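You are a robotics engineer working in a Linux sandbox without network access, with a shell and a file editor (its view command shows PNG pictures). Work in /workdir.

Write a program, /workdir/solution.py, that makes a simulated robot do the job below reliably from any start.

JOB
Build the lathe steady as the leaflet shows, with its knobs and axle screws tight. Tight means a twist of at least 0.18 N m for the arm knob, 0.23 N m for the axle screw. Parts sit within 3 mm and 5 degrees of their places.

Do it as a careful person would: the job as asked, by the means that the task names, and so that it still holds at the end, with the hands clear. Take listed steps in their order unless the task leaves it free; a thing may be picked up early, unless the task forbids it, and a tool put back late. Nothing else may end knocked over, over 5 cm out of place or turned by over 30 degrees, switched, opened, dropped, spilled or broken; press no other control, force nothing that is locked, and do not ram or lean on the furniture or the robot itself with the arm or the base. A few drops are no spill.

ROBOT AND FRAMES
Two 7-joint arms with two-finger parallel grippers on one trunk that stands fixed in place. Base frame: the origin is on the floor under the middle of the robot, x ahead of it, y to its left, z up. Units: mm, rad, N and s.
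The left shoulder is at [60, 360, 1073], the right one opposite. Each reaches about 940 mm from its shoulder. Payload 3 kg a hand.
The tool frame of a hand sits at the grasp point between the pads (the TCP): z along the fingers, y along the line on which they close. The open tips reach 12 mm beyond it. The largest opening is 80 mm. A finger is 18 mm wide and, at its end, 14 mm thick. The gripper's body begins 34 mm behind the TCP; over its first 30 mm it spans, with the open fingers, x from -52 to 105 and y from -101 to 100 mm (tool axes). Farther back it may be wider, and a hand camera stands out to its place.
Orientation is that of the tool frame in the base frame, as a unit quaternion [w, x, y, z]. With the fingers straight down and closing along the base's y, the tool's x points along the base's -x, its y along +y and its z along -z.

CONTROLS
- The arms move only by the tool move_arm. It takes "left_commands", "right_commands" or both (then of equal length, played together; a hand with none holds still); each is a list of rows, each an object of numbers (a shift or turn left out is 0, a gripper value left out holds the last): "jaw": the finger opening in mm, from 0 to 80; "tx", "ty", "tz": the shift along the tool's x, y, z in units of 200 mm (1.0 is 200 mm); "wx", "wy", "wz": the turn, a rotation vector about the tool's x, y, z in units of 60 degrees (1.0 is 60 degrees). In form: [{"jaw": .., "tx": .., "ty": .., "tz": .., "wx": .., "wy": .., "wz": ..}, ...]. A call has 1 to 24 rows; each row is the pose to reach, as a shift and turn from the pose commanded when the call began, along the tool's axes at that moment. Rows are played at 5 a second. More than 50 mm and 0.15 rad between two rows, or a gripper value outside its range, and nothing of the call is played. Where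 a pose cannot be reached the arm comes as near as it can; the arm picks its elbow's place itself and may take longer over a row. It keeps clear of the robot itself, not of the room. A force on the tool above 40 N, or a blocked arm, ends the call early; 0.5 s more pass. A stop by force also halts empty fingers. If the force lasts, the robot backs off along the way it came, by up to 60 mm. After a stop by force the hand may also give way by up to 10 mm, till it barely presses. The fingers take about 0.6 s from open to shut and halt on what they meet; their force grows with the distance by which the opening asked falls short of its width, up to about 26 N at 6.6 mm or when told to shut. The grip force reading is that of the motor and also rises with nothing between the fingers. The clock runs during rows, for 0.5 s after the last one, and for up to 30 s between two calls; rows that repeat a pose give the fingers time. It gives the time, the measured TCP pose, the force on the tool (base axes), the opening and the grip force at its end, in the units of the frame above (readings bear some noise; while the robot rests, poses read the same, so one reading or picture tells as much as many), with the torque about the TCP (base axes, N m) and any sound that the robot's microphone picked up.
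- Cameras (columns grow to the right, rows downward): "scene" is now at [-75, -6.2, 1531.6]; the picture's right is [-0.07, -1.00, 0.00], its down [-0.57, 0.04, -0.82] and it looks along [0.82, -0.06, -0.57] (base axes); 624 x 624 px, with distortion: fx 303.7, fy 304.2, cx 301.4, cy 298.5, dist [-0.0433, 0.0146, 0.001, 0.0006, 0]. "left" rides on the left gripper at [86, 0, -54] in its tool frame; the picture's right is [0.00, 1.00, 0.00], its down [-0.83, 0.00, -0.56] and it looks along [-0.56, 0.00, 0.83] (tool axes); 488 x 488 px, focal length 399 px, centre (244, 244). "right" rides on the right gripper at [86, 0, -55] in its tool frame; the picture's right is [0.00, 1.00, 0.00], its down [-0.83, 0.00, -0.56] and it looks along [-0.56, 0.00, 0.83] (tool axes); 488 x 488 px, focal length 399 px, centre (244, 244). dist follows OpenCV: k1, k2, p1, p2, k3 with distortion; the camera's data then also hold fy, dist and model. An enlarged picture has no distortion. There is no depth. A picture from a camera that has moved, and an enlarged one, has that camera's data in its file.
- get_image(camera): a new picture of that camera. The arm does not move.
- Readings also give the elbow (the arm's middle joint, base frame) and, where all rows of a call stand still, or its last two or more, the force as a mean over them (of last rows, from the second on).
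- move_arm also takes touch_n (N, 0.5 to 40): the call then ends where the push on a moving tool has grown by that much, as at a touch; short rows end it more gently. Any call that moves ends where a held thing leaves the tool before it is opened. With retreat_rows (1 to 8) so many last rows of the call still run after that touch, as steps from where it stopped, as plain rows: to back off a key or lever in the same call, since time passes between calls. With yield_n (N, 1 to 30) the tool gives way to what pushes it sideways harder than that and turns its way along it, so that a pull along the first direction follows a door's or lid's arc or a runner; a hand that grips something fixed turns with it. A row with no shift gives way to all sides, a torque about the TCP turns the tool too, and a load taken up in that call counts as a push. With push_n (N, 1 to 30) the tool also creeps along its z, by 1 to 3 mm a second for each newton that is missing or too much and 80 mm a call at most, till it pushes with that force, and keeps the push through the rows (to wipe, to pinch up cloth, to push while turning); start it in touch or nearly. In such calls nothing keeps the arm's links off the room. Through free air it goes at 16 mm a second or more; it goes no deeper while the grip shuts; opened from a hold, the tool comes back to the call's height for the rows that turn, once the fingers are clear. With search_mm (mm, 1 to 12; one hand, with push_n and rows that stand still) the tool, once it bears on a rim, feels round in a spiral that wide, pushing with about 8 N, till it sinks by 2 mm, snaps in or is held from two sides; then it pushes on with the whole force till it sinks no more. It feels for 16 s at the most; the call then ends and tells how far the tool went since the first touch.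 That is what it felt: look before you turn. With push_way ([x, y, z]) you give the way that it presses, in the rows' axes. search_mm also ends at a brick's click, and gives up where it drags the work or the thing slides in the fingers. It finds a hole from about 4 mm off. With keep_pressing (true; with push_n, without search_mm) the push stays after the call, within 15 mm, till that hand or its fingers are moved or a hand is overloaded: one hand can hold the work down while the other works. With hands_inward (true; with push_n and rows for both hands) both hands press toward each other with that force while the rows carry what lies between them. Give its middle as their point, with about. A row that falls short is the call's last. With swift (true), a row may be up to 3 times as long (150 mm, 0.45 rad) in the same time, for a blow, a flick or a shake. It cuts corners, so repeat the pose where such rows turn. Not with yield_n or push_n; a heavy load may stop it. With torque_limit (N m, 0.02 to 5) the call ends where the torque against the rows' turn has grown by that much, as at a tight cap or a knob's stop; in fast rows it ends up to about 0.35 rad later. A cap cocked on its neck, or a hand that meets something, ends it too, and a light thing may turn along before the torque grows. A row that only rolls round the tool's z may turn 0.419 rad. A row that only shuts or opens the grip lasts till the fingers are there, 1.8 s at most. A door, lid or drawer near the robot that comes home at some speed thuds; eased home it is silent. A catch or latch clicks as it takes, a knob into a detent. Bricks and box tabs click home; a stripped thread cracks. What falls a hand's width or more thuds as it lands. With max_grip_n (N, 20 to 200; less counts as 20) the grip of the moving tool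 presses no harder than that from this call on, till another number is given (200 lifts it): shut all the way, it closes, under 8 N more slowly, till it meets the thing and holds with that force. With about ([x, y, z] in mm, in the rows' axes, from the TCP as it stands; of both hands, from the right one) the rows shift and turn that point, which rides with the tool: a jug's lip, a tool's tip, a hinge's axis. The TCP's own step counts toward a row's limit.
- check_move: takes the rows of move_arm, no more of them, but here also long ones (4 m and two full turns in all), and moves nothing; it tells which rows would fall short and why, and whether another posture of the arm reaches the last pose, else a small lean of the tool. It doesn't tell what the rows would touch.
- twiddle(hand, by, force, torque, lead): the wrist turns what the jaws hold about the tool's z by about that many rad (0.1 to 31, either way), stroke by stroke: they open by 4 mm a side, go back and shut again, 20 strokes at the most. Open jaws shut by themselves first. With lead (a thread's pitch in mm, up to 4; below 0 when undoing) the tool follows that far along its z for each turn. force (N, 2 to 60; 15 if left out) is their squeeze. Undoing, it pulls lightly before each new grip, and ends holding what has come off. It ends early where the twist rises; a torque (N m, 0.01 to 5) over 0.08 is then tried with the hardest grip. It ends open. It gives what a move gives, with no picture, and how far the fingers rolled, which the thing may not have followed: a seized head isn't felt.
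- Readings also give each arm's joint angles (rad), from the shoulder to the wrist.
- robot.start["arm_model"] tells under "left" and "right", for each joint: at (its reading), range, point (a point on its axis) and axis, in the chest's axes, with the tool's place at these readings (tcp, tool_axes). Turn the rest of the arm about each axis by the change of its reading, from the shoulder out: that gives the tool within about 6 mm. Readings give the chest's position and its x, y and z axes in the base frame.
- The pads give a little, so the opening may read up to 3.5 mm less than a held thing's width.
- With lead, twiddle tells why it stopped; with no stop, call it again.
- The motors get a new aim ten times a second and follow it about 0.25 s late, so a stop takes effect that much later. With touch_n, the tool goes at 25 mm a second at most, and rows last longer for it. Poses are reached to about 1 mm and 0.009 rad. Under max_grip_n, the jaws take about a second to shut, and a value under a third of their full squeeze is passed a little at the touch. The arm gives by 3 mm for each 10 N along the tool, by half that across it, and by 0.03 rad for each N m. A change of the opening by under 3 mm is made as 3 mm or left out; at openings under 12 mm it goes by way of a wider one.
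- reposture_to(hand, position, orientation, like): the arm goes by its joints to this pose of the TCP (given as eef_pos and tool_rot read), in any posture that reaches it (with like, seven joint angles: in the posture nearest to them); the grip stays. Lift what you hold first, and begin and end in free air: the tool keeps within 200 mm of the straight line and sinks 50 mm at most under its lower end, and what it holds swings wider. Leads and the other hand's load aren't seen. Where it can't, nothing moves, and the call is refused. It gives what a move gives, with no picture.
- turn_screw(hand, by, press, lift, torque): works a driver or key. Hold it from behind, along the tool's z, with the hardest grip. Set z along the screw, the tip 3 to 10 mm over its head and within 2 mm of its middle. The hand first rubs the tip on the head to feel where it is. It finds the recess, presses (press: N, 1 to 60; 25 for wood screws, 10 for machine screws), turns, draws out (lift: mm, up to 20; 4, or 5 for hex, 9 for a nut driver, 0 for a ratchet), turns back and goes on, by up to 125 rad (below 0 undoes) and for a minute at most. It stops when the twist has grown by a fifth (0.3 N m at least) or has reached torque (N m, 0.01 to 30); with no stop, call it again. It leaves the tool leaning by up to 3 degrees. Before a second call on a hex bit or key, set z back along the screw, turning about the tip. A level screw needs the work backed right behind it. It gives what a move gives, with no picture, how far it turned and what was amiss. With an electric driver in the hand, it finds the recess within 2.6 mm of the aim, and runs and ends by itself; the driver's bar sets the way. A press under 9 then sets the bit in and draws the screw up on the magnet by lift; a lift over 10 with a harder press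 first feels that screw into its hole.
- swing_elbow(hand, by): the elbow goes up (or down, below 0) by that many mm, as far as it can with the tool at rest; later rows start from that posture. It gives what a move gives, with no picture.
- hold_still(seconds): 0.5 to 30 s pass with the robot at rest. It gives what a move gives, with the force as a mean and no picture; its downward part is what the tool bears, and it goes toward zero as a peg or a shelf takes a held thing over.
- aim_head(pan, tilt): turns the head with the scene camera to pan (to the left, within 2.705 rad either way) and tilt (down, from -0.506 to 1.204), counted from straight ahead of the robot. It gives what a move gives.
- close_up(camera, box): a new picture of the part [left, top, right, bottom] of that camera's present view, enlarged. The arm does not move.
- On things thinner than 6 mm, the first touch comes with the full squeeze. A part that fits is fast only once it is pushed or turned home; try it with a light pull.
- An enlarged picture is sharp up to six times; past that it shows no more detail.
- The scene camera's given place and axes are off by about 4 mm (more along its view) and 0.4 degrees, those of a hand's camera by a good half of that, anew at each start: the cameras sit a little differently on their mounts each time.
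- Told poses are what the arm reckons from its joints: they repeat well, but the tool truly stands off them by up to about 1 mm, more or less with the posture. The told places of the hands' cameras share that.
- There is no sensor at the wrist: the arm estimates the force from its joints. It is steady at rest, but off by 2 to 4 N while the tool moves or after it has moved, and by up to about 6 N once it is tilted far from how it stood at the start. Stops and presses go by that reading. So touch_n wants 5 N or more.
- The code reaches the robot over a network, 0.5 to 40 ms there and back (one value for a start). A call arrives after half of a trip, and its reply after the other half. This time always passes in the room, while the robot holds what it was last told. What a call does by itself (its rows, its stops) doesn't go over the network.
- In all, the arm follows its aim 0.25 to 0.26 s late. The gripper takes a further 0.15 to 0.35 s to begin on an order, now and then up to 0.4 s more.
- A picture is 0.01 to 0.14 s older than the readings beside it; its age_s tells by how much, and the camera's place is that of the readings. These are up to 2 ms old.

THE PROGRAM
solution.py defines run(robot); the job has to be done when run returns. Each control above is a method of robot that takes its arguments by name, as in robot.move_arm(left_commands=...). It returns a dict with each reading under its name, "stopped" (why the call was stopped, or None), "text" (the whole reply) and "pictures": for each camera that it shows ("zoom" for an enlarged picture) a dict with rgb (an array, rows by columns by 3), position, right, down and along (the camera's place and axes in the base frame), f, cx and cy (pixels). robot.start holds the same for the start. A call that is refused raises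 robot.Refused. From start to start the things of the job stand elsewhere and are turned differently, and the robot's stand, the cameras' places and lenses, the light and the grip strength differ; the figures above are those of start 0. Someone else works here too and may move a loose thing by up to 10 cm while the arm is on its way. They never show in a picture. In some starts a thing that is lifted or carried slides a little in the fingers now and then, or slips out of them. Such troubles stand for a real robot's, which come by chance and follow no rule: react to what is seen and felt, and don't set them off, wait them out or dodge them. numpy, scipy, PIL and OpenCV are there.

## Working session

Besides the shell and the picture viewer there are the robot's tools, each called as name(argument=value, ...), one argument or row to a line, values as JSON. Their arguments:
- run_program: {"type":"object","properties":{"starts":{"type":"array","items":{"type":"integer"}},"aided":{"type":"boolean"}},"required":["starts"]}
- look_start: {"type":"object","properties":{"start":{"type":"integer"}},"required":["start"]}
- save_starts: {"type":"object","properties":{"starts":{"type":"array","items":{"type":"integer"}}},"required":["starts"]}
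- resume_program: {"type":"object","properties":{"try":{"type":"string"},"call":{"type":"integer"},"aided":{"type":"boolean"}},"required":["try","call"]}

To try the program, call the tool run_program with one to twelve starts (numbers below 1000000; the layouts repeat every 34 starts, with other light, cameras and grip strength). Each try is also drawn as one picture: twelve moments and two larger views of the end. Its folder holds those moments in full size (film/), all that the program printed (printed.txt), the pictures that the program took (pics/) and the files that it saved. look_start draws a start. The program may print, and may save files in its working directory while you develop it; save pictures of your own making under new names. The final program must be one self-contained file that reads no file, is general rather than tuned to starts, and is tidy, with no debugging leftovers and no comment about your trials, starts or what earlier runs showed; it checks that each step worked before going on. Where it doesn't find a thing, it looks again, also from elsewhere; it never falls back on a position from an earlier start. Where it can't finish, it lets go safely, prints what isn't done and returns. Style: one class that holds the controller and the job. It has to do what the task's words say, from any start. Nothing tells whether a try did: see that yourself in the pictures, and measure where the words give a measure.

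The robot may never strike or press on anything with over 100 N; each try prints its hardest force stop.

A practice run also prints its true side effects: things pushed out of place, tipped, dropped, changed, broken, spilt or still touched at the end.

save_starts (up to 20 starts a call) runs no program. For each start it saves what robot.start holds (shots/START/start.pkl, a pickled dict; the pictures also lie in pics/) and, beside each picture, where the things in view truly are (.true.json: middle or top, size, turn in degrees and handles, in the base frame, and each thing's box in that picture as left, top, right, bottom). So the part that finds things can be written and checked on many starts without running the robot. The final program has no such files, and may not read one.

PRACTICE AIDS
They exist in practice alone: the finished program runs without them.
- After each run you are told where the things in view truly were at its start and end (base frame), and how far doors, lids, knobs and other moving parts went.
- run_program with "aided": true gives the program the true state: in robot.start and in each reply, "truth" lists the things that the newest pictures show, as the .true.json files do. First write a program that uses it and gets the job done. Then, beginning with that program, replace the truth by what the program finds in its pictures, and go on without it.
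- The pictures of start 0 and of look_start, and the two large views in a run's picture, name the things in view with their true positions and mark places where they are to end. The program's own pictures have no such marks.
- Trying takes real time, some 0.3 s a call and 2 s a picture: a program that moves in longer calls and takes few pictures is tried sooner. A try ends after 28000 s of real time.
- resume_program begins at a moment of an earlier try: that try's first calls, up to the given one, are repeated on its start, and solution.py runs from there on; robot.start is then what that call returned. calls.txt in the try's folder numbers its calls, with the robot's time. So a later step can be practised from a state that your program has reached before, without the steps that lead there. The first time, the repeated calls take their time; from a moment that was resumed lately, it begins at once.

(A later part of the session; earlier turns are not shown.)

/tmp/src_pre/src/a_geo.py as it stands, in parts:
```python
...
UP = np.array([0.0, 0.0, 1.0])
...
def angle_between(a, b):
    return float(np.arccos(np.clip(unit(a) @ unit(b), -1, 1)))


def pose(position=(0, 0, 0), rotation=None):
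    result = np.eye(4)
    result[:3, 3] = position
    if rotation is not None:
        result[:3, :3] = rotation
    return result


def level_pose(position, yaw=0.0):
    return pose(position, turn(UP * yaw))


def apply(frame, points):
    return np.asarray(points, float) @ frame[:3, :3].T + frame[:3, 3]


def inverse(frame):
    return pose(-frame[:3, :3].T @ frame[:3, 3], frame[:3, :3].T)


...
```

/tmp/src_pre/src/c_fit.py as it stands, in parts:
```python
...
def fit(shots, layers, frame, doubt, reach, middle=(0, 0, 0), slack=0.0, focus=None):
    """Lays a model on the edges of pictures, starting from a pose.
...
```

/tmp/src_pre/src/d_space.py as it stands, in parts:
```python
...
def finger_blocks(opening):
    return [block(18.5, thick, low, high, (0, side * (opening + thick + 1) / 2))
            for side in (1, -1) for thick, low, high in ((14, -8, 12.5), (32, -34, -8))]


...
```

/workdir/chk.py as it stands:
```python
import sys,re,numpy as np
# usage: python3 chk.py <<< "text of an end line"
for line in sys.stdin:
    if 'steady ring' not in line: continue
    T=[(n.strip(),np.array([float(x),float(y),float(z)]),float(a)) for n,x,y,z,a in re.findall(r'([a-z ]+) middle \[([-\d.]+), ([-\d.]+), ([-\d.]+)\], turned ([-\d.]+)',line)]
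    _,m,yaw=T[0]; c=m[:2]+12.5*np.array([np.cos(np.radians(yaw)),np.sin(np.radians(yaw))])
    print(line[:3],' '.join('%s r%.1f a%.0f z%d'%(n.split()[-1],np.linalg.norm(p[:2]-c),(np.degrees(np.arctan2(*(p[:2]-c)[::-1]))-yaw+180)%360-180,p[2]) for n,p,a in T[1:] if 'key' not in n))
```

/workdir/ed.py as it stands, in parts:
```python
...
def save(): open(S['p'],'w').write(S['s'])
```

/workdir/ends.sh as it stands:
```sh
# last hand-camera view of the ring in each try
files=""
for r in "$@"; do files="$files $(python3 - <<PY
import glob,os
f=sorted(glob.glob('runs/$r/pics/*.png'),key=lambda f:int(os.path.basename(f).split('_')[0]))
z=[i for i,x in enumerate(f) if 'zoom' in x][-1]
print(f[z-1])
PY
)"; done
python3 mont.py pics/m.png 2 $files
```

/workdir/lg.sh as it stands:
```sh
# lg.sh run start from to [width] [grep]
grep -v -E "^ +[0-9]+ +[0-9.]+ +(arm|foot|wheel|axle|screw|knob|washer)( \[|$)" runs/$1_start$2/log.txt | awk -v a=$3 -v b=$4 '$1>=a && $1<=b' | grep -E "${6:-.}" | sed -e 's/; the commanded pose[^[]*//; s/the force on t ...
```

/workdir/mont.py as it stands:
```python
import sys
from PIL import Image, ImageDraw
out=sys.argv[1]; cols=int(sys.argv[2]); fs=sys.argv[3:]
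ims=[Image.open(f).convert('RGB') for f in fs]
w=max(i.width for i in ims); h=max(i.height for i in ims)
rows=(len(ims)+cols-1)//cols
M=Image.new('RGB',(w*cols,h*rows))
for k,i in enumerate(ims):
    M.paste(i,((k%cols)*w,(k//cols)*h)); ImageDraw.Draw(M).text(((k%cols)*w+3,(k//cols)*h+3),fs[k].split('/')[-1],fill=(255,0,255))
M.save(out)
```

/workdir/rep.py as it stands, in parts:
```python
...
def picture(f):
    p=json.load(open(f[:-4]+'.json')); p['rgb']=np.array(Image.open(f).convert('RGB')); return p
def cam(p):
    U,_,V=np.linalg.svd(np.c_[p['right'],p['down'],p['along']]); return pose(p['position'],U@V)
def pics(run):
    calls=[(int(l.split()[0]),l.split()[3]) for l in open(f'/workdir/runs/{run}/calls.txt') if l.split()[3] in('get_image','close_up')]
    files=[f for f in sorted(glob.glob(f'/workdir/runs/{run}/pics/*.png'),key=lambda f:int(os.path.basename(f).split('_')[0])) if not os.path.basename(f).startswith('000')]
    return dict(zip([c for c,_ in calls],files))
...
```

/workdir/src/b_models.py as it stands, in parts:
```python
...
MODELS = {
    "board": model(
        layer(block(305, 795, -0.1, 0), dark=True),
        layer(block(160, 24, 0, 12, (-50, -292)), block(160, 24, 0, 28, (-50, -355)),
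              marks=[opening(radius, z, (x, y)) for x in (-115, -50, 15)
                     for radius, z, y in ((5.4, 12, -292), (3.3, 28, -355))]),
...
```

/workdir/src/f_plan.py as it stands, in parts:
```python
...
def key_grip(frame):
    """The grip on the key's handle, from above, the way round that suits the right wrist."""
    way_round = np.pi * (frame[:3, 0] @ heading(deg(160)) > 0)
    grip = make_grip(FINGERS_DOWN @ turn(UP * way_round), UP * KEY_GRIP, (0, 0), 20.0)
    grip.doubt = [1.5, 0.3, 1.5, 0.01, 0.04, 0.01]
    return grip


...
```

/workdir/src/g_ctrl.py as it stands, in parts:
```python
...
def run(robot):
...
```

```bash
cd /workdir; python3 chk.py <<'EOF'
32: steady ring middle [712.0, -43.0, 772.0], turned -66.0 degrees; steady foot middle [663.0, 68.0, 782.0], turned -156.0 degrees; slotted arm middle [753.0, -134.0, 773.0], turned -66.0 degrees; clamp washer middle [614.0, -44.0, 783.0], turned -113.0 degrees; steady wheel middle [741.0, -21.0, 793.0], turned -69.0 degrees; slotted arm middle [631.0, -46.0, 773.0], turned 174.0 degrees; clamp washer middle [760.0, -150.0, 783.0], turned 9.0 degrees; steady wheel middle [734.0, -93.0, 793.0], turned -78.0 degrees; slotted arm middle [768.0, 15.0, 773.0], turned 54.0 degrees; clamp washer middle [778.0, 29.0, 783.0], turned -67.0 degrees; steady wheel middle [675.0, -49.0, 793.0], turned 93.0 degrees; arm knob middle [759.0, -150.0, 799.0], turned 140.0 degrees; arm knob middle [779.0, 29.0, 799.0], turned -91.0 degrees; arm knob middle [614.0, -44.0, 799.0], turned -90.0 degrees
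33: steady ring middle [713.0, -42.0, 772.0], turned -70.0 degrees; steady foot middle [671.0, 72.0, 782.0], turned 20.0 degrees; slotted arm middle [748.0, -136.0, 773.0], turned -69.0 degrees; clamp washer middle [754.0, -151.0, 783.0], turned -108.0 degrees; steady wheel middle [677.0, -47.0, 793.0], turned 34.0 degrees; slotted arm middle [632.0, -39.0, 773.0], turned 170.0 degrees; clamp washer middle [615.0, -37.0, 783.0], turned -10.0 degrees; steady wheel middle [733.0, -94.0, 793.0], turned 43.0 degrees; slotted arm middle [772.0, 12.0, 773.0], turned 50.0 degrees; steady wheel middle [743.0, -22.0, 793.0], turned 169.0 degrees; arm knob middle [615.0, -37.0, 799.0], turned -93.0 degrees; axle screw middle [743.0, -23.0, 789.0], turned 103.0 degrees; arm knob middle [784.0, 26.0, 799.0], turned 143.0 degrees; axle screw middle [676.0, -47.0, 789.0], turned 100.0 degrees; arm knob middle [754.0, -152.0, 799.0], turned 26.0 degrees; axle screw middle [732.0, -93.0, 789.0], turned 121.0 degrees
47: steady ring middle [714.0, -40.0, 772.0], turned -66.0 degrees; steady foot middle [664.0, 71.0, 782.0], turned 24.0 degrees; slotted arm middle [769.0, 19.0, 773.0], turned 54.0 degrees; clamp washer middle [779.0, 33.0, 783.0], turned -108.0 degrees; steady wheel middle [742.0, -17.0, 793.0], turned -78.0 degrees; slotted arm middle [754.0, -130.0, 773.0], turned -65.0 degrees; clamp washer middle [615.0, -41.0, 783.0], turned 63.0 degrees; steady wheel middle [678.0, -46.0, 793.0], turned -140.0 degrees; slotted arm middle [633.0, -43.0, 773.0], turned 175.0 degrees; clamp washer middle [761.0, -146.0, 783.0], turned 93.0 degrees; steady wheel middle [736.0, -89.0, 793.0], turned -66.0 degrees; arm knob middle [780.0, 33.0, 799.0], turned -45.0 degrees; axle screw middle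 [736.0, -89.0, 789.0], turned -148.0 degrees; arm knob middle [615.0, -41.0, 799.0], turned -38.0 degrees; axle screw middle [743.0, -17.0, 789.0], turned 114.0 degrees; arm knob middle [761.0, -146.0, 799.0], turned -90.0 degrees
90: steady ring middle [710.0, -49.0, 772.0], turned -69.0 degrees; steady foot middle [667.0, 64.0, 782.0], turned 21.0 degrees; slotted arm middle [629.0, -47.0, 773.0], turned 171.0 degrees; clamp washer middle [752.0, -157.0, 783.0], turned -176.0 degrees; steady wheel middle [740.0, -29.0, 793.0], turned 42.0 degrees; slotted arm middle [769.0, 7.0, 773.0], turned 51.0 degrees; steady wheel middle [674.0, -55.0, 793.0], turned -10.0 degrees; slotted arm middle [746.0, -142.0, 773.0], turned -69.0 degrees; steady wheel middle [729.0, -99.0, 793.0], turned -24.0 degrees; arm knob middle [612.0, -44.0, 799.0], turned -31.0 degrees; arm knob middle [780.0, 20.0, 799.0], turned -159.0 degrees; arm knob middle [751.0, -158.0, 799.0], turned 74.0 degrees
EOF
R=runs/039_start90210; grep -nE "turn_screw" $R/calls.txt; awk '$1>1000{printf "%s:%s ",$1,substr($4,1,2)}' $R/calls.txt; echo; ls $R/pics | sort -n | tail -50 | tr '\n' ' '
bash ends.sh 039_start32 039_start33 039_start4711; cp pics/m.png pics/m2.png
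```

```text
32: foot r133.8 a180 z782 arm r87.3 a0 z773 washer r103.6 a-120 z783 wheel r41.1 a120 z793 arm r86.5 a-120 z773 washer r104.8 a0 z783 wheel r42.1 a-0 z793 arm r86.1 a120 z773 washer r103.3 a120 z783 wheel r42.4 a-121 z793 knob r104.4 a-0 z799 knob r103.9 a119 z799 knob r103.6 a-120 z799
33: foot r134.0 a-180 z782 arm r87.8 a0 z773 washer r104.0 a1 z783 wheel r40.8 a-120 z793 arm r86.5 a-120 z773 washer r103.6 a-119 z783 wheel r43.2 a1 z793 arm r85.5 a120 z773 wheel r40.9 a121 z793 knob r103.6 a-119 z799 screw r40.1 a120 z789 knob r104.0 a120 z799 screw r41.8 a-119 z789 knob r104.9 a0 z799 screw r41.9 a1 z789
47: foot r134.2 a-180 z782 arm r86.3 a121 z773 washer r103.5 a121 z783 wheel r41.4 a122 z793 arm r86.0 a-0 z773 washer r104.6 a-120 z783 wheel r41.4 a-122 z793 arm r86.5 a-120 z773 washer r103.5 a-0 z783 wheel r41.2 a0 z793 knob r104.1 a120 z799 screw r41.2 a0 z789 knob r104.6 a-120 z799 screw r41.9 a121 z789 knob r103.5 a-0 z799
90: foot r133.4 a180 z782 arm r86.6 a-120 z773 washer r103.4 a0 z783 wheel r40.7 a120 z793 arm r86.9 a120 z773 wheel r40.9 a-119 z793 arm r87.2 a0 z773 wheel r41.0 a-0 z793 knob r103.8 a-120 z799 knob r103.9 a120 z799 knob r104.0 a-0 z799
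1003:1003 1877.2 s turn_screw
1012:1012 1948.6 s turn_screw
1034:1034 2055.6 s turn_screw
1056:1056 2150.9 s turn_screw
1065:1065 2226.7 s turn_screw
1074:1074 2284.8 s turn_screw
1001:mo 1002:mo 1003:tu 1004:mo 1005:mo 1006:ge 1007:mo 1008:cl 1009:ge 1010:mo 1011:mo 1012:tu 1013:mo 1014:mo 1015:ge 1016:mo 1017:mo 1018:mo 1019:mo 1020:ge 1021:mo 1022:mo 1023:mo 1024:mo 1025:ge 1026:mo 1027:mo 1028:mo 1029:mo 1030:cl 1031:ge 1032:mo 1033:mo 1034:tu 1035:mo 1036:mo 1037:ge 1038:mo 1039:mo 1040:mo 1041:mo 1042:ge 1043:mo 1044:mo 1045:mo 1046:mo 1047:ge 1048:mo 1049:mo 1050:mo 1051:mo 1052:cl 1053:ge 1054:mo 1055:mo 1056:tu 1057:mo 1058:mo 1059:ge 1060:mo 1061:cl 1062:ge 1063:mo 1064:mo 1065:tu 1066:mo 1067:mo 1068:ge 1069:mo 1070:cl 1071:ge 1072:mo 1073:mo 1074:tu 1075:mo 1076:mo 1077:ge 1078:mo 1079:mo 1080:cl 1081:ge 1082:mo 1083:mo 1084:mo 1085:mo 1086:mo 1087:mo 1088:cl 1089:ge 1090:mo 1091:mo 1092:mo 1093:mo 1094:mo 1095:mo 1096:cl 1097:ge 1098:mo 1099:mo 1100:mo 1101:mo 1102:mo 1103:mo 1104:cl 1105:ge 1106:mo 1107:mo 1108:mo 1109:mo 1110:mo 1111:mo 1112:cl 1113:ge 1114:mo 1115:mo 1116:mo 1117:mo 1118:mo 1119:mo 1120:cl 1121:ge 1122:mo 1123:mo 1124:mo 1125:mo 1126:mo 1127:mo 1128:cl 1129:ge 1130:mo 1131:mo 1132:mo 1133:mo 1134:mo 1135:mo 1136:cl 1137:ge 1138:mo 1139:mo 1140:mo 1141:mo 1142:mo 1143:mo 1144:cl 1145:ge 1146:mo 1147:mo 1148:mo 1149:mo 1150:mo 1151:mo 1152:cl 1153:ge 1154:mo 1155:mo 1156:mo 1157:mo 1158:mo 1159:mo 1160:cl 1161:ge 1162:mo 1163:mo 1164:mo 1165:mo 1166:mo 1167:mo 1168:cl 1169:ge 1170:mo 1171:mo 1172:mo 1173:mo 1174:mo 1175:mo 1176:cl 1177:ge 1178:mo 1179:mo 1180:mo 1181:mo 1182:mo 1183:mo 1184:cl 1185:ge 1186:mo 1187:mo 1188:mo 1189:mo 1190:mo 1191:mo 1192:cl 1193:ge 1194:mo 1195:mo 1196:mo 1197:mo 1198:mo 1199:mo 1200:cl 1201:ge 1202:mo 1203:mo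 1204:mo 1205:mo 1206:mo 1207:mo 1208:ge 1209:mo 1210:mo 1211:mo 1212:cl 1213:cl 1214:cl 1215:cl 1216:mo 1217:mo 1218:mo 1219:mo 1220:cl 1221:cl 1222:cl 1223:cl 1224:mo 1225:cl 1226:cl 1227:cl 1228:cl 1229:mo 1230:mo 1231:mo 
1228_zoom.json 1228_zoom.png 1229_right.json 1229_right.png 1236_zoom.json 1236_zoom.png 1237_right.json 1237_right.png 1244_zoom.json 1244_zoom.png 1245_right.json 1245_right.png 1252_zoom.json 1252_zoom.png 1253_right.json 1253_right.png 1260_zoom.json 1260_zoom.png 1261_right.json 1261_right.png 1269_zoom.json 1269_zoom.png 1270_right.json 1270_right.png 1277_right.json 1277_right.png 1281_zoom.json 1281_zoom.png 1282_zoom.json 1282_zoom.png 1283_zoom.json 1283_zoom.png 1284_zoom.json 1284_zoom.png 1289_zoom.json 1289_zoom.png 1290_zoom.json 1290_zoom.png 1291_zoom.json 1291_zoom.png 1292_zoom.json 1292_zoom.png 1294_zoom.json 1294_zoom.png 1295_zoom.json 1295_zoom.png 1296_zoom.json 1296_zoom.png 1297_zoom.json 1297_zoom.png 
```

View /workdir/pics/m2.png

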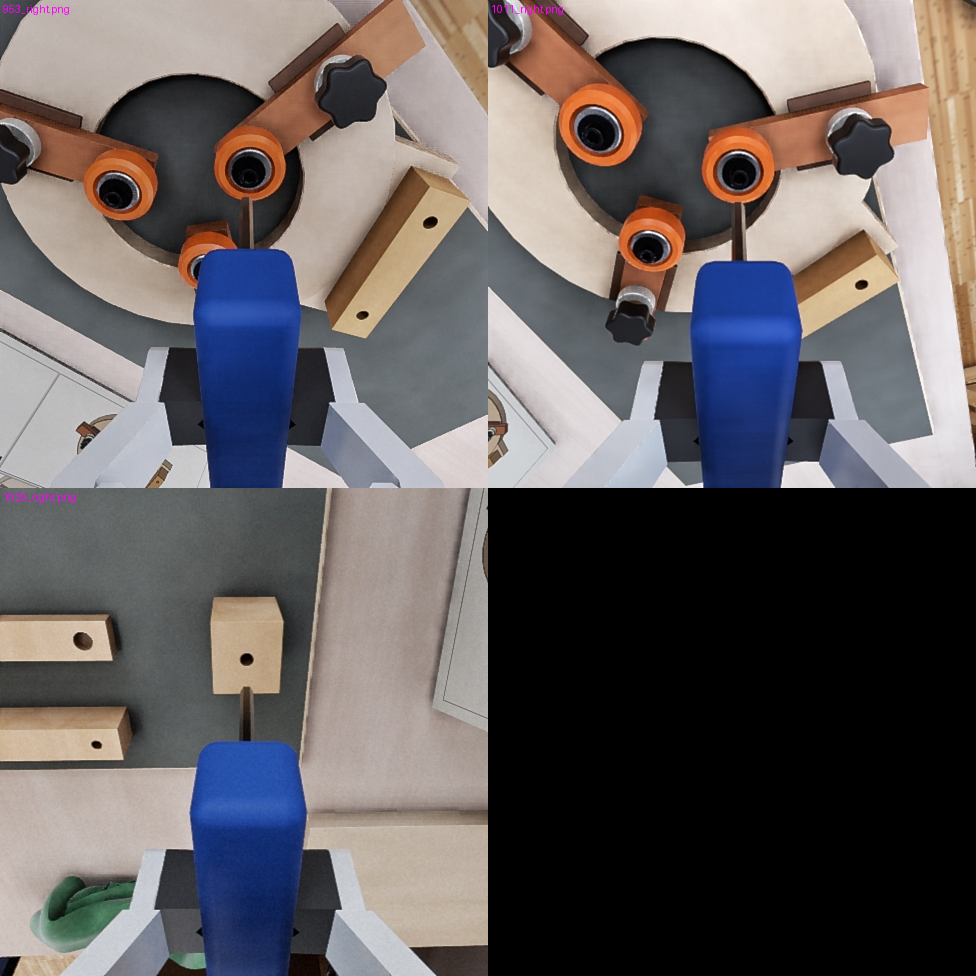

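```bash
cd /workdir; python3 - <<'EOF'
exec(open('/workdir/rep.py').read())
P=pics('039_start90210')
import subprocess
Q=pics('039_start4711'); k=sorted(Q)
sel=[P[c] for c in (1015,1025,1047,1077,1080,1081,1089,1129,1201,1208)]+[Q[k[-1]], Q[k[-6]]]
subprocess.run(['python3','mont.py','pics/m.png','4',*sel])
im=Image.open('/workdir/pics/m.png'); im.resize((1600,1600*im.size[1]//im.size[0])).save('/workdir/pics/m.png')
EOF
sed -n 1078,1098p runs/039_start90210/calls.txt | awk '{printf "%s %s %s | ",$1,$2,$4}'; echo; sed -n 1199,1210p runs/039_start90210/calls.txt | awk '{printf "%s %s %s | ",$1,$2,$4}'; echo; tail -32 runs/039_start4711/calls.txt | awk '{printf "%s %s %s | ",$1,$2,$4}'
```

```text
1078 2299.4 move_arm | 1079 2303.3 move_arm | 1080 2303.3 close_up | 1081 2303.4 get_image | 1082 2304.8 move_arm | 1083 2305.9 move_arm | 1084 2308.3 move_arm | 1085 2311.3 move_arm | 1086 2313.2 move_arm | 1087 2314.4 move_arm | 1088 2314.4 close_up | 1089 2314.5 get_image | 1090 2315.9 move_arm | 1091 2317.1 move_arm | 1092 2319.4 move_arm | 1093 2322.4 move_arm | 1094 2324.3 move_arm | 1095 2325.6 move_arm | 1096 2325.6 close_up | 1097 2325.7 get_image | 1098 2327.1 move_arm | 
1199 2470.3 move_arm | 1200 2470.4 close_up | 1201 2470.4 get_image | 1202 2471.8 move_arm | 1203 2472.9 move_arm | 1204 2475.4 move_arm | 1205 2478.3 move_arm | 1206 2479.7 move_arm | 1207 2481.8 move_arm | 1208 2481.9 get_image | 1209 2485.5 move_arm | 1210 2490.9 move_arm | 
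957 1865.8 move_arm | 958 1866.7 move_arm | 959 1867.7 move_arm | 960 1870.0 move_arm | 961 1870.8 move_arm | 962 1872.5 move_arm | 963 1873.7 move_arm | 964 1873.7 close_up | 965 1873.7 get_image | 966 1875.0 move_arm | 967 1876.2 move_arm | 968 1878.5 move_arm | 969 1881.4 move_arm | 970 1883.3 move_arm | 971 1884.5 move_arm | 972 1884.5 close_up | 973 1884.5 get_image | 974 1885.8 move_arm | 975 1887.0 move_arm | 976 1889.5 move_arm | 977 1890.4 move_arm | 978 1891.1 move_arm | 979 1893.4 move_arm | 980 1894.3 move_arm | 981 1895.0 move_arm | 982 1897.3 move_arm | 983 1900.8 move_arm | 984 1902.7 move_arm | 985 1904.8 move_arm | 986 1904.8 get_image | 987 1906.0 move_arm | 988 1909.5 move_arm | 
```

View /workdir/pics/m.png

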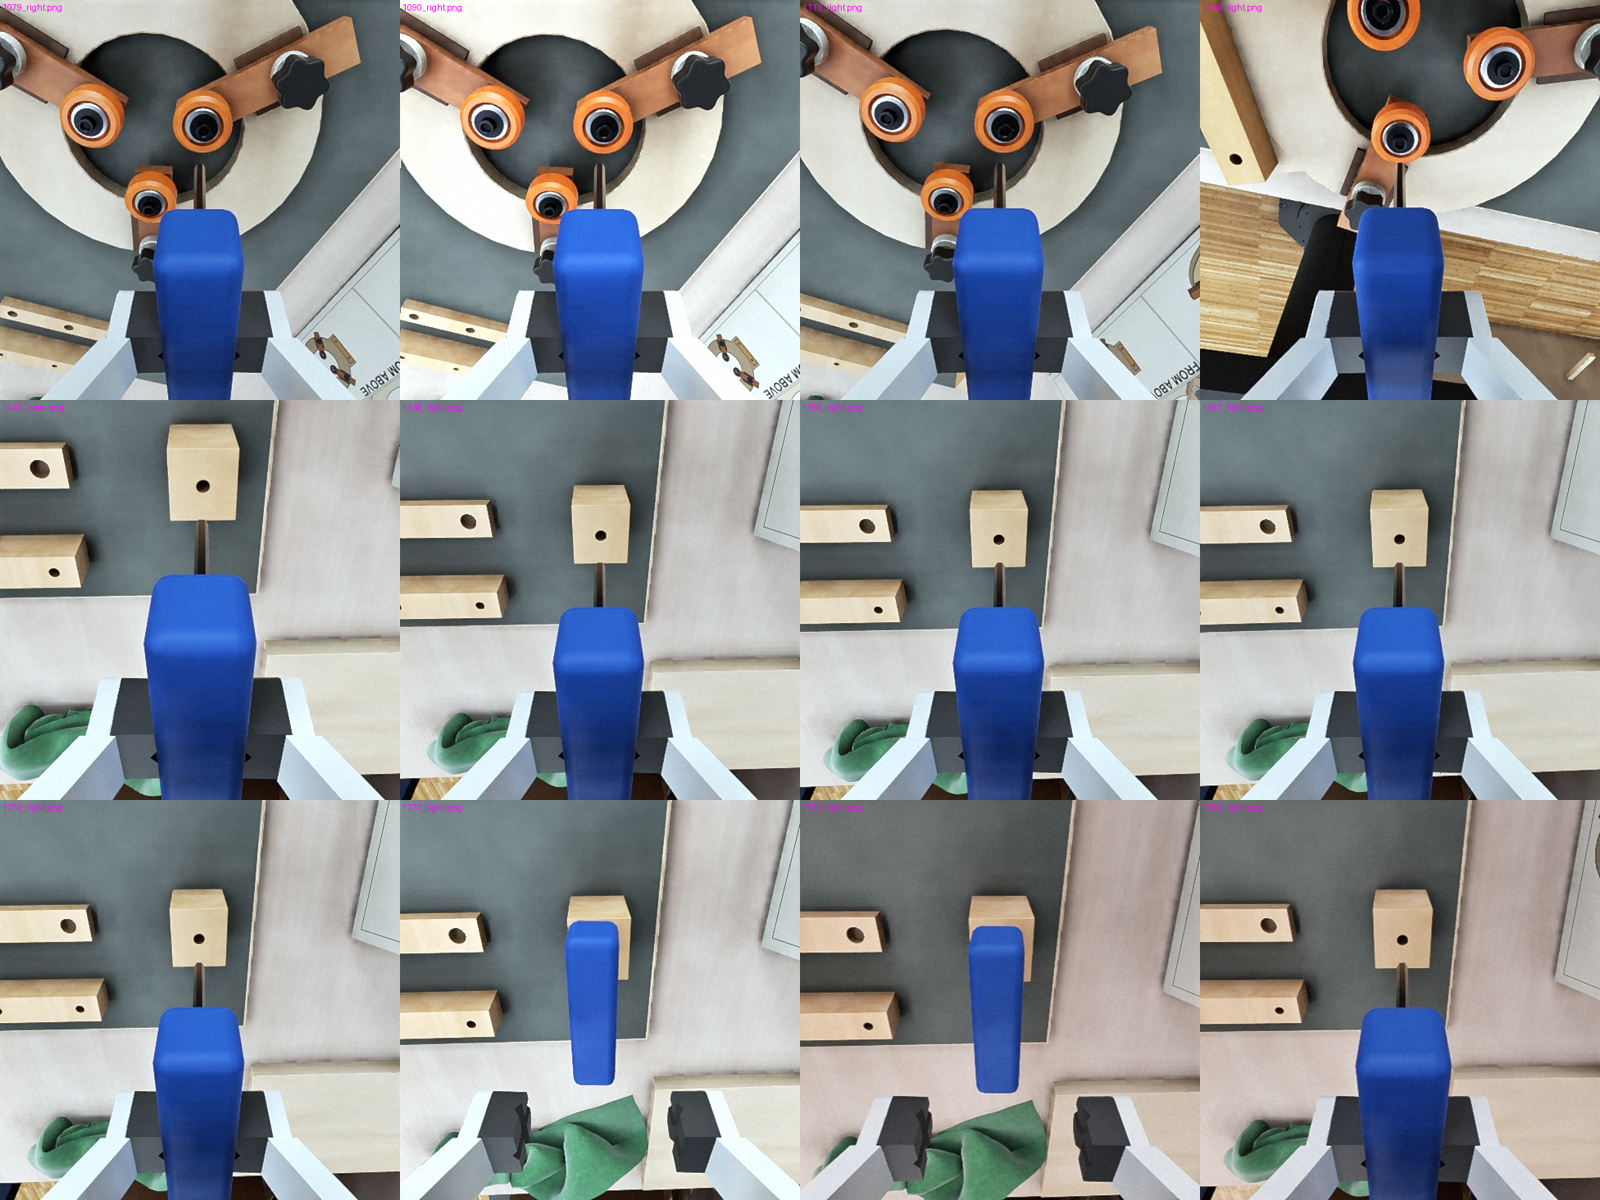

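```bash
cd /workdir; python3 - <<'EOF'
import glob
for run in sorted(glob.glob('runs/03[3-9]_*')):
    L=[l.split() for l in open(run+'/calls.txt')]
    ts=[i for i,l in enumerate(L) if l[3]=='turn_screw']
    if not ts: continue
    s=''.join({'mo':'m','cl':'Z','ge':'G'}.get(l[3][:2],'?') for l in L[ts[-1]+1:])
    import re
    print(run[5:],re.sub(r'm+',lambda m:str(len(m.group())),s)[:90])
EOF
for s in 20 23; do ./lg.sh 036 $s 0 9999 170 | sed -n '/>return_key/,$p' | head -16; done
```

```text
033_start45 2G1ZG6G2
033_start46 2G1ZG12G2
033_start47 2G1ZG12G2
033_start48 2G1ZG24G2
034_start49 2G1ZG15G2
034_start53 2G1ZG6G2
034_start69 2G1ZG6G2
035_start104 2G1ZG12G2
035_start77 2G1ZG6G2
035_start79 2G1ZG6G2
035_start84 2G1ZG6G2
036_start20 2G1ZG6G2
036_start21 2G1ZG11G2
036_start22 2G1ZG7G2
036_start23 2G1ZG6G2
037_start24 2G1ZG12G2
037_start25 2G1ZG24G2
037_start26 2G1ZG12G2
037_start27 2G1ZG6G2
038_start28 2G1ZG6G2
038_start29 2G1ZG7G2
038_start30 2G1ZG6G2
038_start31 2G1ZG12G2
039_start32 2G1ZG12G2
039_start33 2G1ZG12G2
039_start4711 2G1ZG7ZG24ZG6ZG12G2
039_start90210 2G2ZG6ZG6ZG6ZG6ZG6ZG6ZG6ZG6ZG6ZG6ZG6ZG6ZG6ZG6ZG6ZG6G3ZZZZ4ZZZZ1ZZZZ3
 882 1640.5 >return_key
 884 1645.3 fit see_held d [-2.29 -0.62 -0.22] r [ 0.3 -1.2 -0. ] match 0.84/189 of 
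 885 1645.3 fit return_key d [1.27 0.38 0. ] r [-0. 0. 0.] match 1.00/89
 889 1653.0 lower right off [-1.2 0.07 -0.47] rot 0.4 F [0.2, 0.6, 1.5] str 708
 892 1656.4 fit_key [ 864.7 -341.4 751.7] tilt2.2>179 yaw90.3 match 0.98/167
 892 1656.4 >wind_up
 894 1661.3 END undone [] real 2341 cpu 95
 960 1871.9 >return_key
 962 1876.2 fit see_held d [-1.15 -0.41 0.03] r [ 0.3 -0.6 -0.2] match 0.81/190 of 
 963 1876.2 fit return_key d [ 0.62 -0.36 0. ] r [-0. 0. 0.] match 1.00/86
 967 1884.0 lower right off [ 0.25 0.19 -0.32] rot 0.3 F [-0.9, -0.2, 0.4] str 709
 970 1887.5 fit_key [ 865.6 -389.6 751.7] tilt3.0>-156 yaw90.2 match 0.91/166
 970 1887.5 >wind_up
 972 1892.3 END undone [] real 2845 cpu 93
```

```bash
cd /workdir; cat > /tmp/k1.py <<'EOF'
exec(open('/workdir/rep.py').read())
MOUNT=pose([86,0,-54.5],np.array([[0,1,0],[-.829,0,-.559],[-.559,0,.829]]).T)
for run in ['039_start90210','039_start4711','039_start33','039_start32','037_start25','038_start28','037_start27']:
    P=pics(run); L=[l.split() for l in open(f'runs/{run}/calls.txt')]
    ts=[int(l[0]) for l in L if l[3]=='turn_screw']
    first=max(c for c in P if c<ts[0] and 'zoom' in P[c])
    cs=[c for c in P if c>=first and 'zoom' in P[c] and c+1 in P and 'right' in P[c+1]]
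    print(run)
    part=key_grip(level_pose([0,0,0],np.pi/2)).part
    for c in cs[:14]+cs[14:][-2:]:
        p=picture(P[c]); T=cam(p)@inverse(MOUNT); im=p['rgb'].astype(np.float32)
        shot=Bag(frame=MOUNT,image=im,size=np.array(im.shape[1::-1]),f=p['f'],centre=np.array([p['cx'],p['cy']])-.5,tool=T,jaw=20,blinds=finger_blocks(20),screen=None)
        f=Bag(pose=part)
        for reach in (6,3): f=fit([shot],MODELS['key'].layers,f.pose,[3,1,3,.02,.05,.02],reach,UP*100)
        print('  ',c,'ret' if c>ts[-1] else '   ','tcp',T[:3,3].round(1),'lean %.1f'%np.degrees(angle_between(T[:3,2],-UP)),'tip in tool',f.pose[:3,3].round(1),'handle',apply(f.pose,UP*103).round(1),'m %.2f'%f.match,'tip',apply(T,f.pose[:3,3]).round(1))
EOF
python3 /tmp/k1.py; grep -n "def key_grip" -A22 src/f_plan.py
```

```text
039_start90210
   999     tcp [ 730.3 -100.7  951.4] lean 0.4 tip in tool [ -0.8  -0.1 107. ] handle [ 0.3 -0.2  4. ] m 0.87 tip [731.2 -99.5 844.4]
   1008     tcp [741.4 -28.9 951.1] lean 0.3 tip in tool [ -1.    0.7 106.9] handle [ 0.3 -0.2  3.9] m 0.85 tip [741.7 -27.5 844.2]
   1030     tcp [741.5 -30.2 951.5] lean 0.4 tip in tool [ -0.    1.1 107.1] handle [ 0.5 -0.2  4.1] m 0.86 tip [740.8 -29.1 844.4]
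   1052     tcp [741.  -29.2 951.6] lean 0.2 tip in tool [  0.3   1.1 107.2] handle [ 0.7 -0.2  4.2] m 0.83 tip [740.1 -28.9 844.3]
   1061     tcp [674.4 -56.3 950.4] lean 0.4 tip in tool [  2.   -1.2 107.4] handle [ 0.9 -0.3  4.4] m 0.81 tip [675.1 -57.8 843.1]
   1070     tcp [674.7 -55.3 951.6] lean 0.0 tip in tool [  1.1  -1.4 107.3] handle [ 0.9 -0.3  4.4] m 0.82 tip [675.6 -56.9 844.2]
   1080 ret tcp [ 861.6 -343.1  934.9] lean 1.5 tip in tool [ -0.4  -1.2 107.2] handle [ 0.8 -0.2  4.2] m 0.86 tip [ 863.2 -343.7  827.7]
   1088 ret tcp [ 861.9 -343.3  935.5] lean 2.3 tip in tool [ -0.1  -1.4 107.2] handle [ 0.8 -0.3  4.2] m 0.83 tip [ 864.1 -341.2  828.3]
   1096 ret tcp [ 862.1 -341.8  935.6] lean 1.9 tip in tool [ -0.1  -1.4 107.2] handle [ 0.9 -0.3  4.2] m 0.85 tip [ 864.1 -340.6  828.4]
   1104 ret tcp [ 860.9 -342.5  934.7] lean 2.4 tip in tool [ -0.1  -1.4 107.2] handle [ 0.8 -0.3  4.2] m 0.83 tip [ 863.4 -340.4  827.5]
   1112 ret tcp [ 861.8 -342.8  935.6] lean 1.9 tip in tool [ -0.5  -0.8 107.2] handle [ 0.8 -0.2  4.2] m 0.85 tip [ 864.2 -341.8  828.5]
   1120 ret tcp [ 861.2 -341.7  935.3] lean 2.2 tip in tool [ -0.1  -1.5 107.2] handle [ 0.8 -0.3  4.2] m 0.86 tip [ 863.6 -340.4  828.2]
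   1128 ret tcp [ 861.  -342.1  935.6] lean 2.3 tip in tool [ -0.1  -1.5 107.2] handle [ 0.9 -0.3  4.2] m 0.86 tip [ 863.5 -340.8  828.5]
   1136 ret tcp [ 861.  -341.7  935.2] lean 2.0 tip in tool [ -0.   -1.6 107.2] handle [ 0.9 -0.3  4.2] m 0.87 tip [ 863.  -340.3  828.1]
   1192 ret tcp [ 863.2 -342.   935.3] lean 1.6 tip in tool [ -0.1  -1.6 107.2] handle [ 0.9 -0.3  4.2] m 0.85 tip [ 864.1 -340.6  828.2]
   1200 ret tcp [ 863.4 -341.9  935.5] lean 1.5 tip in tool [ -0.   -1.6 107.2] handle [ 0.9 -0.3  4.2] m 0.85 tip [ 864.4 -340.7  828.4]
039_start4711
   893     tcp [734.6 -90.7 951.2] lean 0.4 tip in tool [  1.6   1.4 104.2] handle [2.7 0.9 1.2] m 0.84 tip [733.2 -91.1 847. ]
   902     tcp [743.5 -17.7 951.5] lean 0.1 tip in tool [  1.4  -0.2 104.2] handle [2.7 0.8 1.2] m 0.81 tip [743.1 -19.  847.3]
   911     tcp [678.5 -47.3 951.4] lean 0.2 tip in tool [  3.2  -0.1 104.4] handle [2.8 0.8 1.4] m 0.80 tip [677.2 -50.2 847. ]
   920     tcp [678.9 -48.3 951.2] lean 0.4 tip in tool [  3.5   0.2 104.4] handle [2.9 0.8 1.4] m 0.81 tip [677.9 -50.9 846.8]
   929 ret tcp [ 859.5 -344.1  934.1] lean 1.7 tip in tool [  1.3   0.3 104. ] handle [2.9 0.8 1. ] m 0.84 tip [ 862.9 -343.3  830.2]
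   938 ret tcp [ 860.9 -344.6  934.9] lean 1.9 tip in tool [  1.    0.1 104. ] handle [2.8 0.8 1. ] m 0.84 tip [ 864.  -341.9  831. ]
   964 ret tcp [ 861.2 -343.   934.6] lean 1.7 tip in tool [  1.1   0.1 104. ] handle [2.9 0.8 1. ] m 0.84 tip [ 864.3 -341.3  830.7]
   972 ret tcp [ 862.3 -344.5  934.7] lean 1.4 tip in tool [  1.   -0.1 104. ] handle [2.8 0.8 1. ] m 0.85 tip [ 864.6 -342.7  830.8]
039_start33
   912     tcp [733.3 -91.6 952.6] lean 0.6 tip in tool [  2.4   3.1 106.5] handle [-0.   2.5  3.5] m 0.78 tip [729.6 -91.5 846.1]
   921     tcp [743.7 -20.8 952.7] lean 0.1 tip in tool [ -1.9   1.3 105.6] handle [-0.2  2.5  2.7] m 0.84 tip [743.1 -18.4 847.1]
   930     tcp [745.4 -22.6 951.9] lean 0.5 tip in tool [ -1.6   1.7 105.7] handle [-0.2  2.5  2.7] m 0.84 tip [744.3 -19.7 846.2]
   939     tcp [678.9 -45.7 951.6] lean 0.4 tip in tool [  1.5   1.5 106.4] handle [-0.1  2.5  3.4] m 0.80 tip [676.7 -46.1 845.2]
   948 ret tcp [ 862.4 -341.5  934.5] lean 1.9 tip in tool [ -1.4   1.7 105.6] handle [-0.1  2.5  2.6] m 0.82 tip [ 867.5 -343.4  829. ]
039_start32
   865     tcp [734.5 -91.5 952.2] lean 0.8 tip in tool [  0.5   1.3 109.8] handle [0.4 0.7 6.8] m 0.84 tip [734.1 -90.2 842.4]
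   874     tcp [742.1 -19.3 951.6] lean 0.1 tip in tool [  0.9  -0.6 109.8] handle [0.4 0.6 6.8] m 0.86 tip [742.3 -20.2 841.8]
   883     tcp [675.5 -48.4 951.3] lean 0.2 tip in tool [  0.3  -0.4 109.8] handle [0.3 0.6 6.8] m 0.82 tip [676.  -48.6 841.6]
   892 ret tcp [ 859.1 -340.7  936. ] lean 1.6 tip in tool [ -0.7  -0.1 109.4] handle [0.3 0.6 6.5] m 0.88 tip [ 862.1 -341.9  826.6]
037_start25
   970     tcp [ 737.6 -203.7  954.5] lean 0.5 tip in tool [  3.4   0.4 106.9] handle [ 2.  -0.6  3.9] m 0.86 tip [ 736.1 -205.7  847.6]
   979     tcp [ 738.6 -203.8  954.2] lean 0.3 tip in tool [  4.1   0.9 106.9] handle [ 2.2 -0.6  3.9] m 0.84 tip [ 736.  -206.5  847.3]
   988     tcp [ 737.9 -203.8  953.4] lean 0.1 tip in tool [  4.3  -1.5 106.9] handle [ 2.2 -0.7  4. ] m 0.83 tip [ 737.1 -208.   846.4]
   997     tcp [ 736.9 -203.7  953.6] lean 0.4 tip in tool [  4.1   0.9 106.8] handle [ 2.3 -0.5  3.8] m 0.85 tip [ 734.8 -206.6  846.8]
   1006     tcp [ 743.6 -133.1  953.1] lean 0.5 tip in tool [  2.8  -1.7 106.6] handle [ 2.5 -0.7  3.7] m 0.81 tip [ 744.3 -135.6  846.5]
   1015     tcp [ 675.9 -162.3  953.6] lean 0.0 tip in tool [  3.3  -1.5 106.6] handle [ 2.6 -0.8  3.6] m 0.82 tip [ 675.6 -165.9  847.1]
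   1024 ret tcp [ 859.3 -442.   934.1] lean 2.3 tip in tool [  3.1  -1.4 106.5] handle [ 2.6 -0.6  3.5] m 0.86 tip [ 862.1 -439.7  827.6]
038_start28
   937     tcp [732.3 -95.6 952.3] lean 0.3 tip in tool [ -1.   -0.2 106.8] handle [-2.7 -1.3  3.8] m 0.81 tip [732.5 -94.4 845.5]
   946     tcp [741.9 -23.7 951.9] lean 0.2 tip in tool [ -4.4   0.1 105.8] handle [-2.6 -1.4  2.9] m 0.81 tip [743.6 -19.7 846. ]
   955     tcp [740.8 -22.  952.5] lean 0.4 tip in tool [ -4.    0.1 105.9] handle [-2.5 -1.5  2.9] m 0.87 tip [742.4 -18.6 846.7]
   964     tcp [675.6 -50.6 952.2] lean 0.3 tip in tool [ -4.9  -2.1 105.7] handle [-2.6 -1.6  2.8] m 0.83 tip [679.3 -46.2 846.5]
   973 ret tcp [ 861.2 -340.8  934.2] lean 0.7 tip in tool [ -4.   -2.  105.9] handle [-2.5 -1.5  2.9] m 0.84 tip [ 860.2 -345.7  828.4]
037_start27
   929     tcp [732.4 -98.7 951.1] lean 0.1 tip in tool [  1.7  -1.7 108.1] handle [ 1.2 -1.   5.1] m 0.87 tip [ 733.1 -100.9  843. ]
   938     tcp [740.4 -26.5 951.6] lean 0.3 tip in tool [  0.7  -0.4 107.7] handle [ 1.3 -1.   4.7] m 0.86 tip [741.  -26.8 844. ]
   947     tcp [674.5 -56.3 952.1] lean 0.4 tip in tool [  0.1  -2.6 107.5] handle [ 1.1 -1.2  4.5] m 0.84 tip [676.8 -56.5 844.5]
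   956 ret tcp [ 860.1 -342.7  934.8] lean 1.6 tip in tool [  0.6  -2.5 107.7] handle [ 1.1 -1.1  4.7] m 0.87 tip [ 860.7 -342.2  827.2]
159:def key_grip(frame):
160-    """The grip on the key's handle, from above, the way round that suits the right wrist."""
161-    way_round = np.pi * (frame[:3, 0] @ heading(deg(160)) > 0)
162-    grip = make_grip(FINGERS_DOWN @ turn(UP * way_round), UP * KEY_GRIP, (0, 0), 20.0)
163-    grip.doubt = [1.5, 0.3, 1.5, 0.01, 0.04, 0.01]
164-    return grip
165-
166-
167-def within_reach(hand, frame, part, pivot, most):
168-    """The tool pose for the key's frame, leaned toward the robot as the reach asks, by up to `most` degrees."""
169-    axis = np.cross(frame[:3, 1] * np.sign(frame[0, 1]), UP)
170-    tools = [turned(frame, axis * lean, apply(frame, UP * pivot)) @ inverse(part)
171-             for lean in deg(np.arange(0, most + 0.1, 0.5))]
172-    return next((tool for tool in tools if posture(hand, tool)[0] < 710), tools[-1])
173-
174-
175-def lies(frame):
176-    return abs(frame[2, 2]) < 0.7
177-
178-
179-def twins(kind, frame):
180-    """The poses in which a part looks as it does in this one. One that lies on its side may also be rolled a little."""
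181-    count = HOLDS[kind].twins
```

```bash
cd /workdir; for r in 033_start46 033_start47 033_start48 034_start49 035_start104 036_start21 036_start22; do echo == $r; sed -n '/>return_key/,$p' runs/$r/log.txt | grep -E "lower|push" | tail -8 | cut -c1-190; done; echo; echo screws; for r in runs/03[3-6]_*; do awk '/>mount/{m=1} /<plan/{k=($0~/\| screw/)} k&&/lower/&&/touch|stopped/{print}' $r/log.txt; done | cut -c1-150 | head -40
```

```text
== 033_start46
 887 1792.6  lower right off [-1.62 -0.42 37.72] rot 0.3 F [0.6, -2.6, -0.5] str 709
 890 1796.7  lower right off [-0.32  0.48 38.12] rot 0.4 F [-0.1, -1.8, -0.9] str 709
 894 1803.6  lower right off [ 0.48  0.68 -0.08] rot 0.6 F [1.6, -3.3, -1.6] str 709
== 033_start47
 912 1850.1  lower right off [-1.48  0.26 37.55] rot 0.1 F [-3.7, 0.7, 3.6] str 707
 915 1854.0  lower right off [-1.67  0.66 37.35] rot 0.2 F [-2.1, 0.2, 2.9] str 707
 919 1861.0  lower right off [-0.98 -0.14  0.65] rot 0.3 F [-1.9, -2.0, 0.9] str 707
== 033_start48
 977 1879.9  lower right off [-1.61  0.13 39.18] rot 0.3 F [0.1, 0.6, -0.1] str 708
 980 1884.1  lower right off [-1.11 -0.87 38.98] rot 0.4 F [-1.1, 0.2, 2.8] str 708
 983 1888.0  lower right off [-0.92  0.23 38.38] rot 0.4 F [0.4, 0.7, -2.5] str 708
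 986 1892.6  lower right off [-1.71  0.74 39.28] rot 0.3 F [0.7, 2.0, -1.6] str 707
 989 1896.8  lower right off [-0.81  0.03 39.18] rot 0.3 F [-0.7, 0.6, 1.0] str 709
 992 1901.4  lower right off [-1.51  0.33 37.78] rot 0.3 F [0.1, 1.0, 1.7] str 708
 996 1908.6  lower right off [ 0.18  0.03 -0.82] rot 0.5 F [-1.5, -0.1, -0.2] str 708
== 034_start49
 957 1865.8  lower right off [-1.27 -0.29 39.71] rot 0.2 F [-2.1, -0.2, 0.7] str 709
 960 1869.8  lower right off [-0.66  0.41 39.31] rot 0.3 F [-1.0, -1.8, 2.1] str 709
 963 1873.7  lower right off [-1.97 -0.39 39.41] rot 0.2 F [-1.8, 0.2, 2.8] str 709
 967 1880.9  lower right off [-0.87  0.42  0.01] rot 0.4 F [-1.8, -1.0, 0.9] str 708
== 035_start104
 881 1771.5  lower right off [-2.03  0.47 37.35] rot 0.3 F [0.3, 0.1, -1.5] str 708
 884 1775.5  lower right off [-1.02 -0.43 37.85] rot 0.2 F [-0.2, -1.1, -0.5] str 708
 888 1782.4  lower right off [-0.04 -0.33 -0.55] rot 0.3 F [-0.6, 0.6, -2.1] str 708
== 036_start21
 869 1641.5  lower right off [-0.96 -0.26 49.38] rot 0.3 F [-3.5, -0.3, -1.1] str 709
 872 1645.7  lower right off [-0.96  0.24 39.08] rot 0.4 F [-2.5, -0.6, 0.4] str 709
 876 1652.8  lower right off [-0.67  0.64 -0.72] rot 0.3 F [0.5, -2.2, 2.8] str 709
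== 036_start22
1079 2157.2  lower right off [-1.28  0.73 18.04] rot 0.3 F [0.1, -0.4, -0.4] str 710
1080 2160.2  * move_arm {'push_n': 8, 'push_way': [-0.021864624305091444, -0.0074469265875540475, 0.9997332051544532]} [ 863.1 -441.6  859.3] yaw-89 lean2>22 F [-2.0, -0.9, 3.2] Tz 0.06 w 19

screws
```

```bash
cd /workdir; sed -n 8,16p src/f_plan.py; python3 - <<'EOF'
import glob,re
H=[]
for run in sorted(glob.glob('runs/03[1-6]_*')):
    try: L=open(run+'/log.txt').read().splitlines()
    except: continue
    kind=None; inm=False; hs=[]
    for l in L:
        m=re.search(r'>add (\w+)',l)
        if m: kind=m.group(1)
        if '>mount' in l: inm=True; cur=[]
        if inm and kind=='screw':
            m=re.search(r'lower \w+ off \[ *(\S+) +(\S+) +(\S+) *\]',l)
            if m: cur.append(float(m.group(3)))
            if '>confirm' in l or '!!' in l or '>start_screw' in l or 'see_seated' in l:
                hs.append(cur); inm=False
        elif inm and ('>confirm' in l or '>add' in l): inm=False
    print(run[5:],hs)
EOF
```

```text
    "arm": Bag(width=28.0, span=(0.5, 11.5), least=3.5, tcp=16.7, twins=1, tilt=28, entry=28.0, drop=2.0),
    "washer": Bag(width=26.0, span=(0.5, 8.5), least=3.5, tcp=13.5, twins=24, tilt=55, entry=16.0, drop=3.0),
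    "knob": Bag(width=28.5, span=(10, 21), least=5, tcp=19.0, twins=6, tilt=136, entry=7.0, drop=0.8),
    "axle": Bag(width=12.0, span=(12, 29), least=7, tcp=27.0, twins=24, tilt=136, entry=6.0, drop=0.8),
    "wheel": Bag(width=38.0, span=(2.5, 15.5), least=5, tcp=17.0, twins=24, tilt=55, entry=19.0, drop=3.0),
    "screw": Bag(width=5.7, span=(7, 34), least=9, tcp=28.0, twins=24, tilt=118, entry=35.5, drop=3.0),
    "key": Bag(width=5.7, span=(44, 75), least=9, tcp=62.0, twins=2, tilt=136, entry=KEY_DEPTH, drop=3.0),
}
KEY_GRIP = 106.0
031_start37 [[0.05], [0.12], [-0.59]]
031_start39 [[-0.04], [-0.3], [-0.05]]
031_start42 [[-0.27], [-0.46], [0.81]]
031_start44 [[-0.09], [-0.13], [-1.06]]
032_start68 []
032_start72 []
032_start74 []
032_start75 []
033_start45 [[-0.79], [9.38, -0.92], [-0.4]]
033_start46 [[-0.14], [8.77, -0.03], [0.16]]
033_start47 [[-0.55], [0.18], [0.47]]
033_start48 [[-0.37], [0.2], [-0.02]]
034_start49 [[-0.7], [-0.22], [0.07]]
034_start50 []
034_start53 [[8.8, 8.7, -0.9], [9.63, 10.03, -0.37], [0.68]]
034_start69 [[], [-0.38], [0.1], [], [-0.95]]
035_start104 [[-0.1], [8.26, -1.04], [-0.33]]
035_start77 [[-0.11], [-0.34], [-0.1]]
035_start79 [[0.16], [-0.82], [-0.96]]
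035_start84 [[0.63], [-0.35], [10.14, -0.36]]
036_start20 [[-0.11], [0.79], [8.33, 7.93, 8.03, 8.13, 8.23, 7.53, 6.53, 8.46, 8.06, 8.56, 8.36, 8.56, -0.64]]
036_start21 [[-0.73], [-0.15], [-0.2]]
036_start22 [[9.17, -0.33], [9.99, -0.81], [11.36, 11.16, 11.16, 11.26, 11.16, -0.44]]
036_start23 [[-0.07], [9.38, 9.68, 9.18, 9.48, 9.38, 7.98, -0.52], [-0.81]]
```

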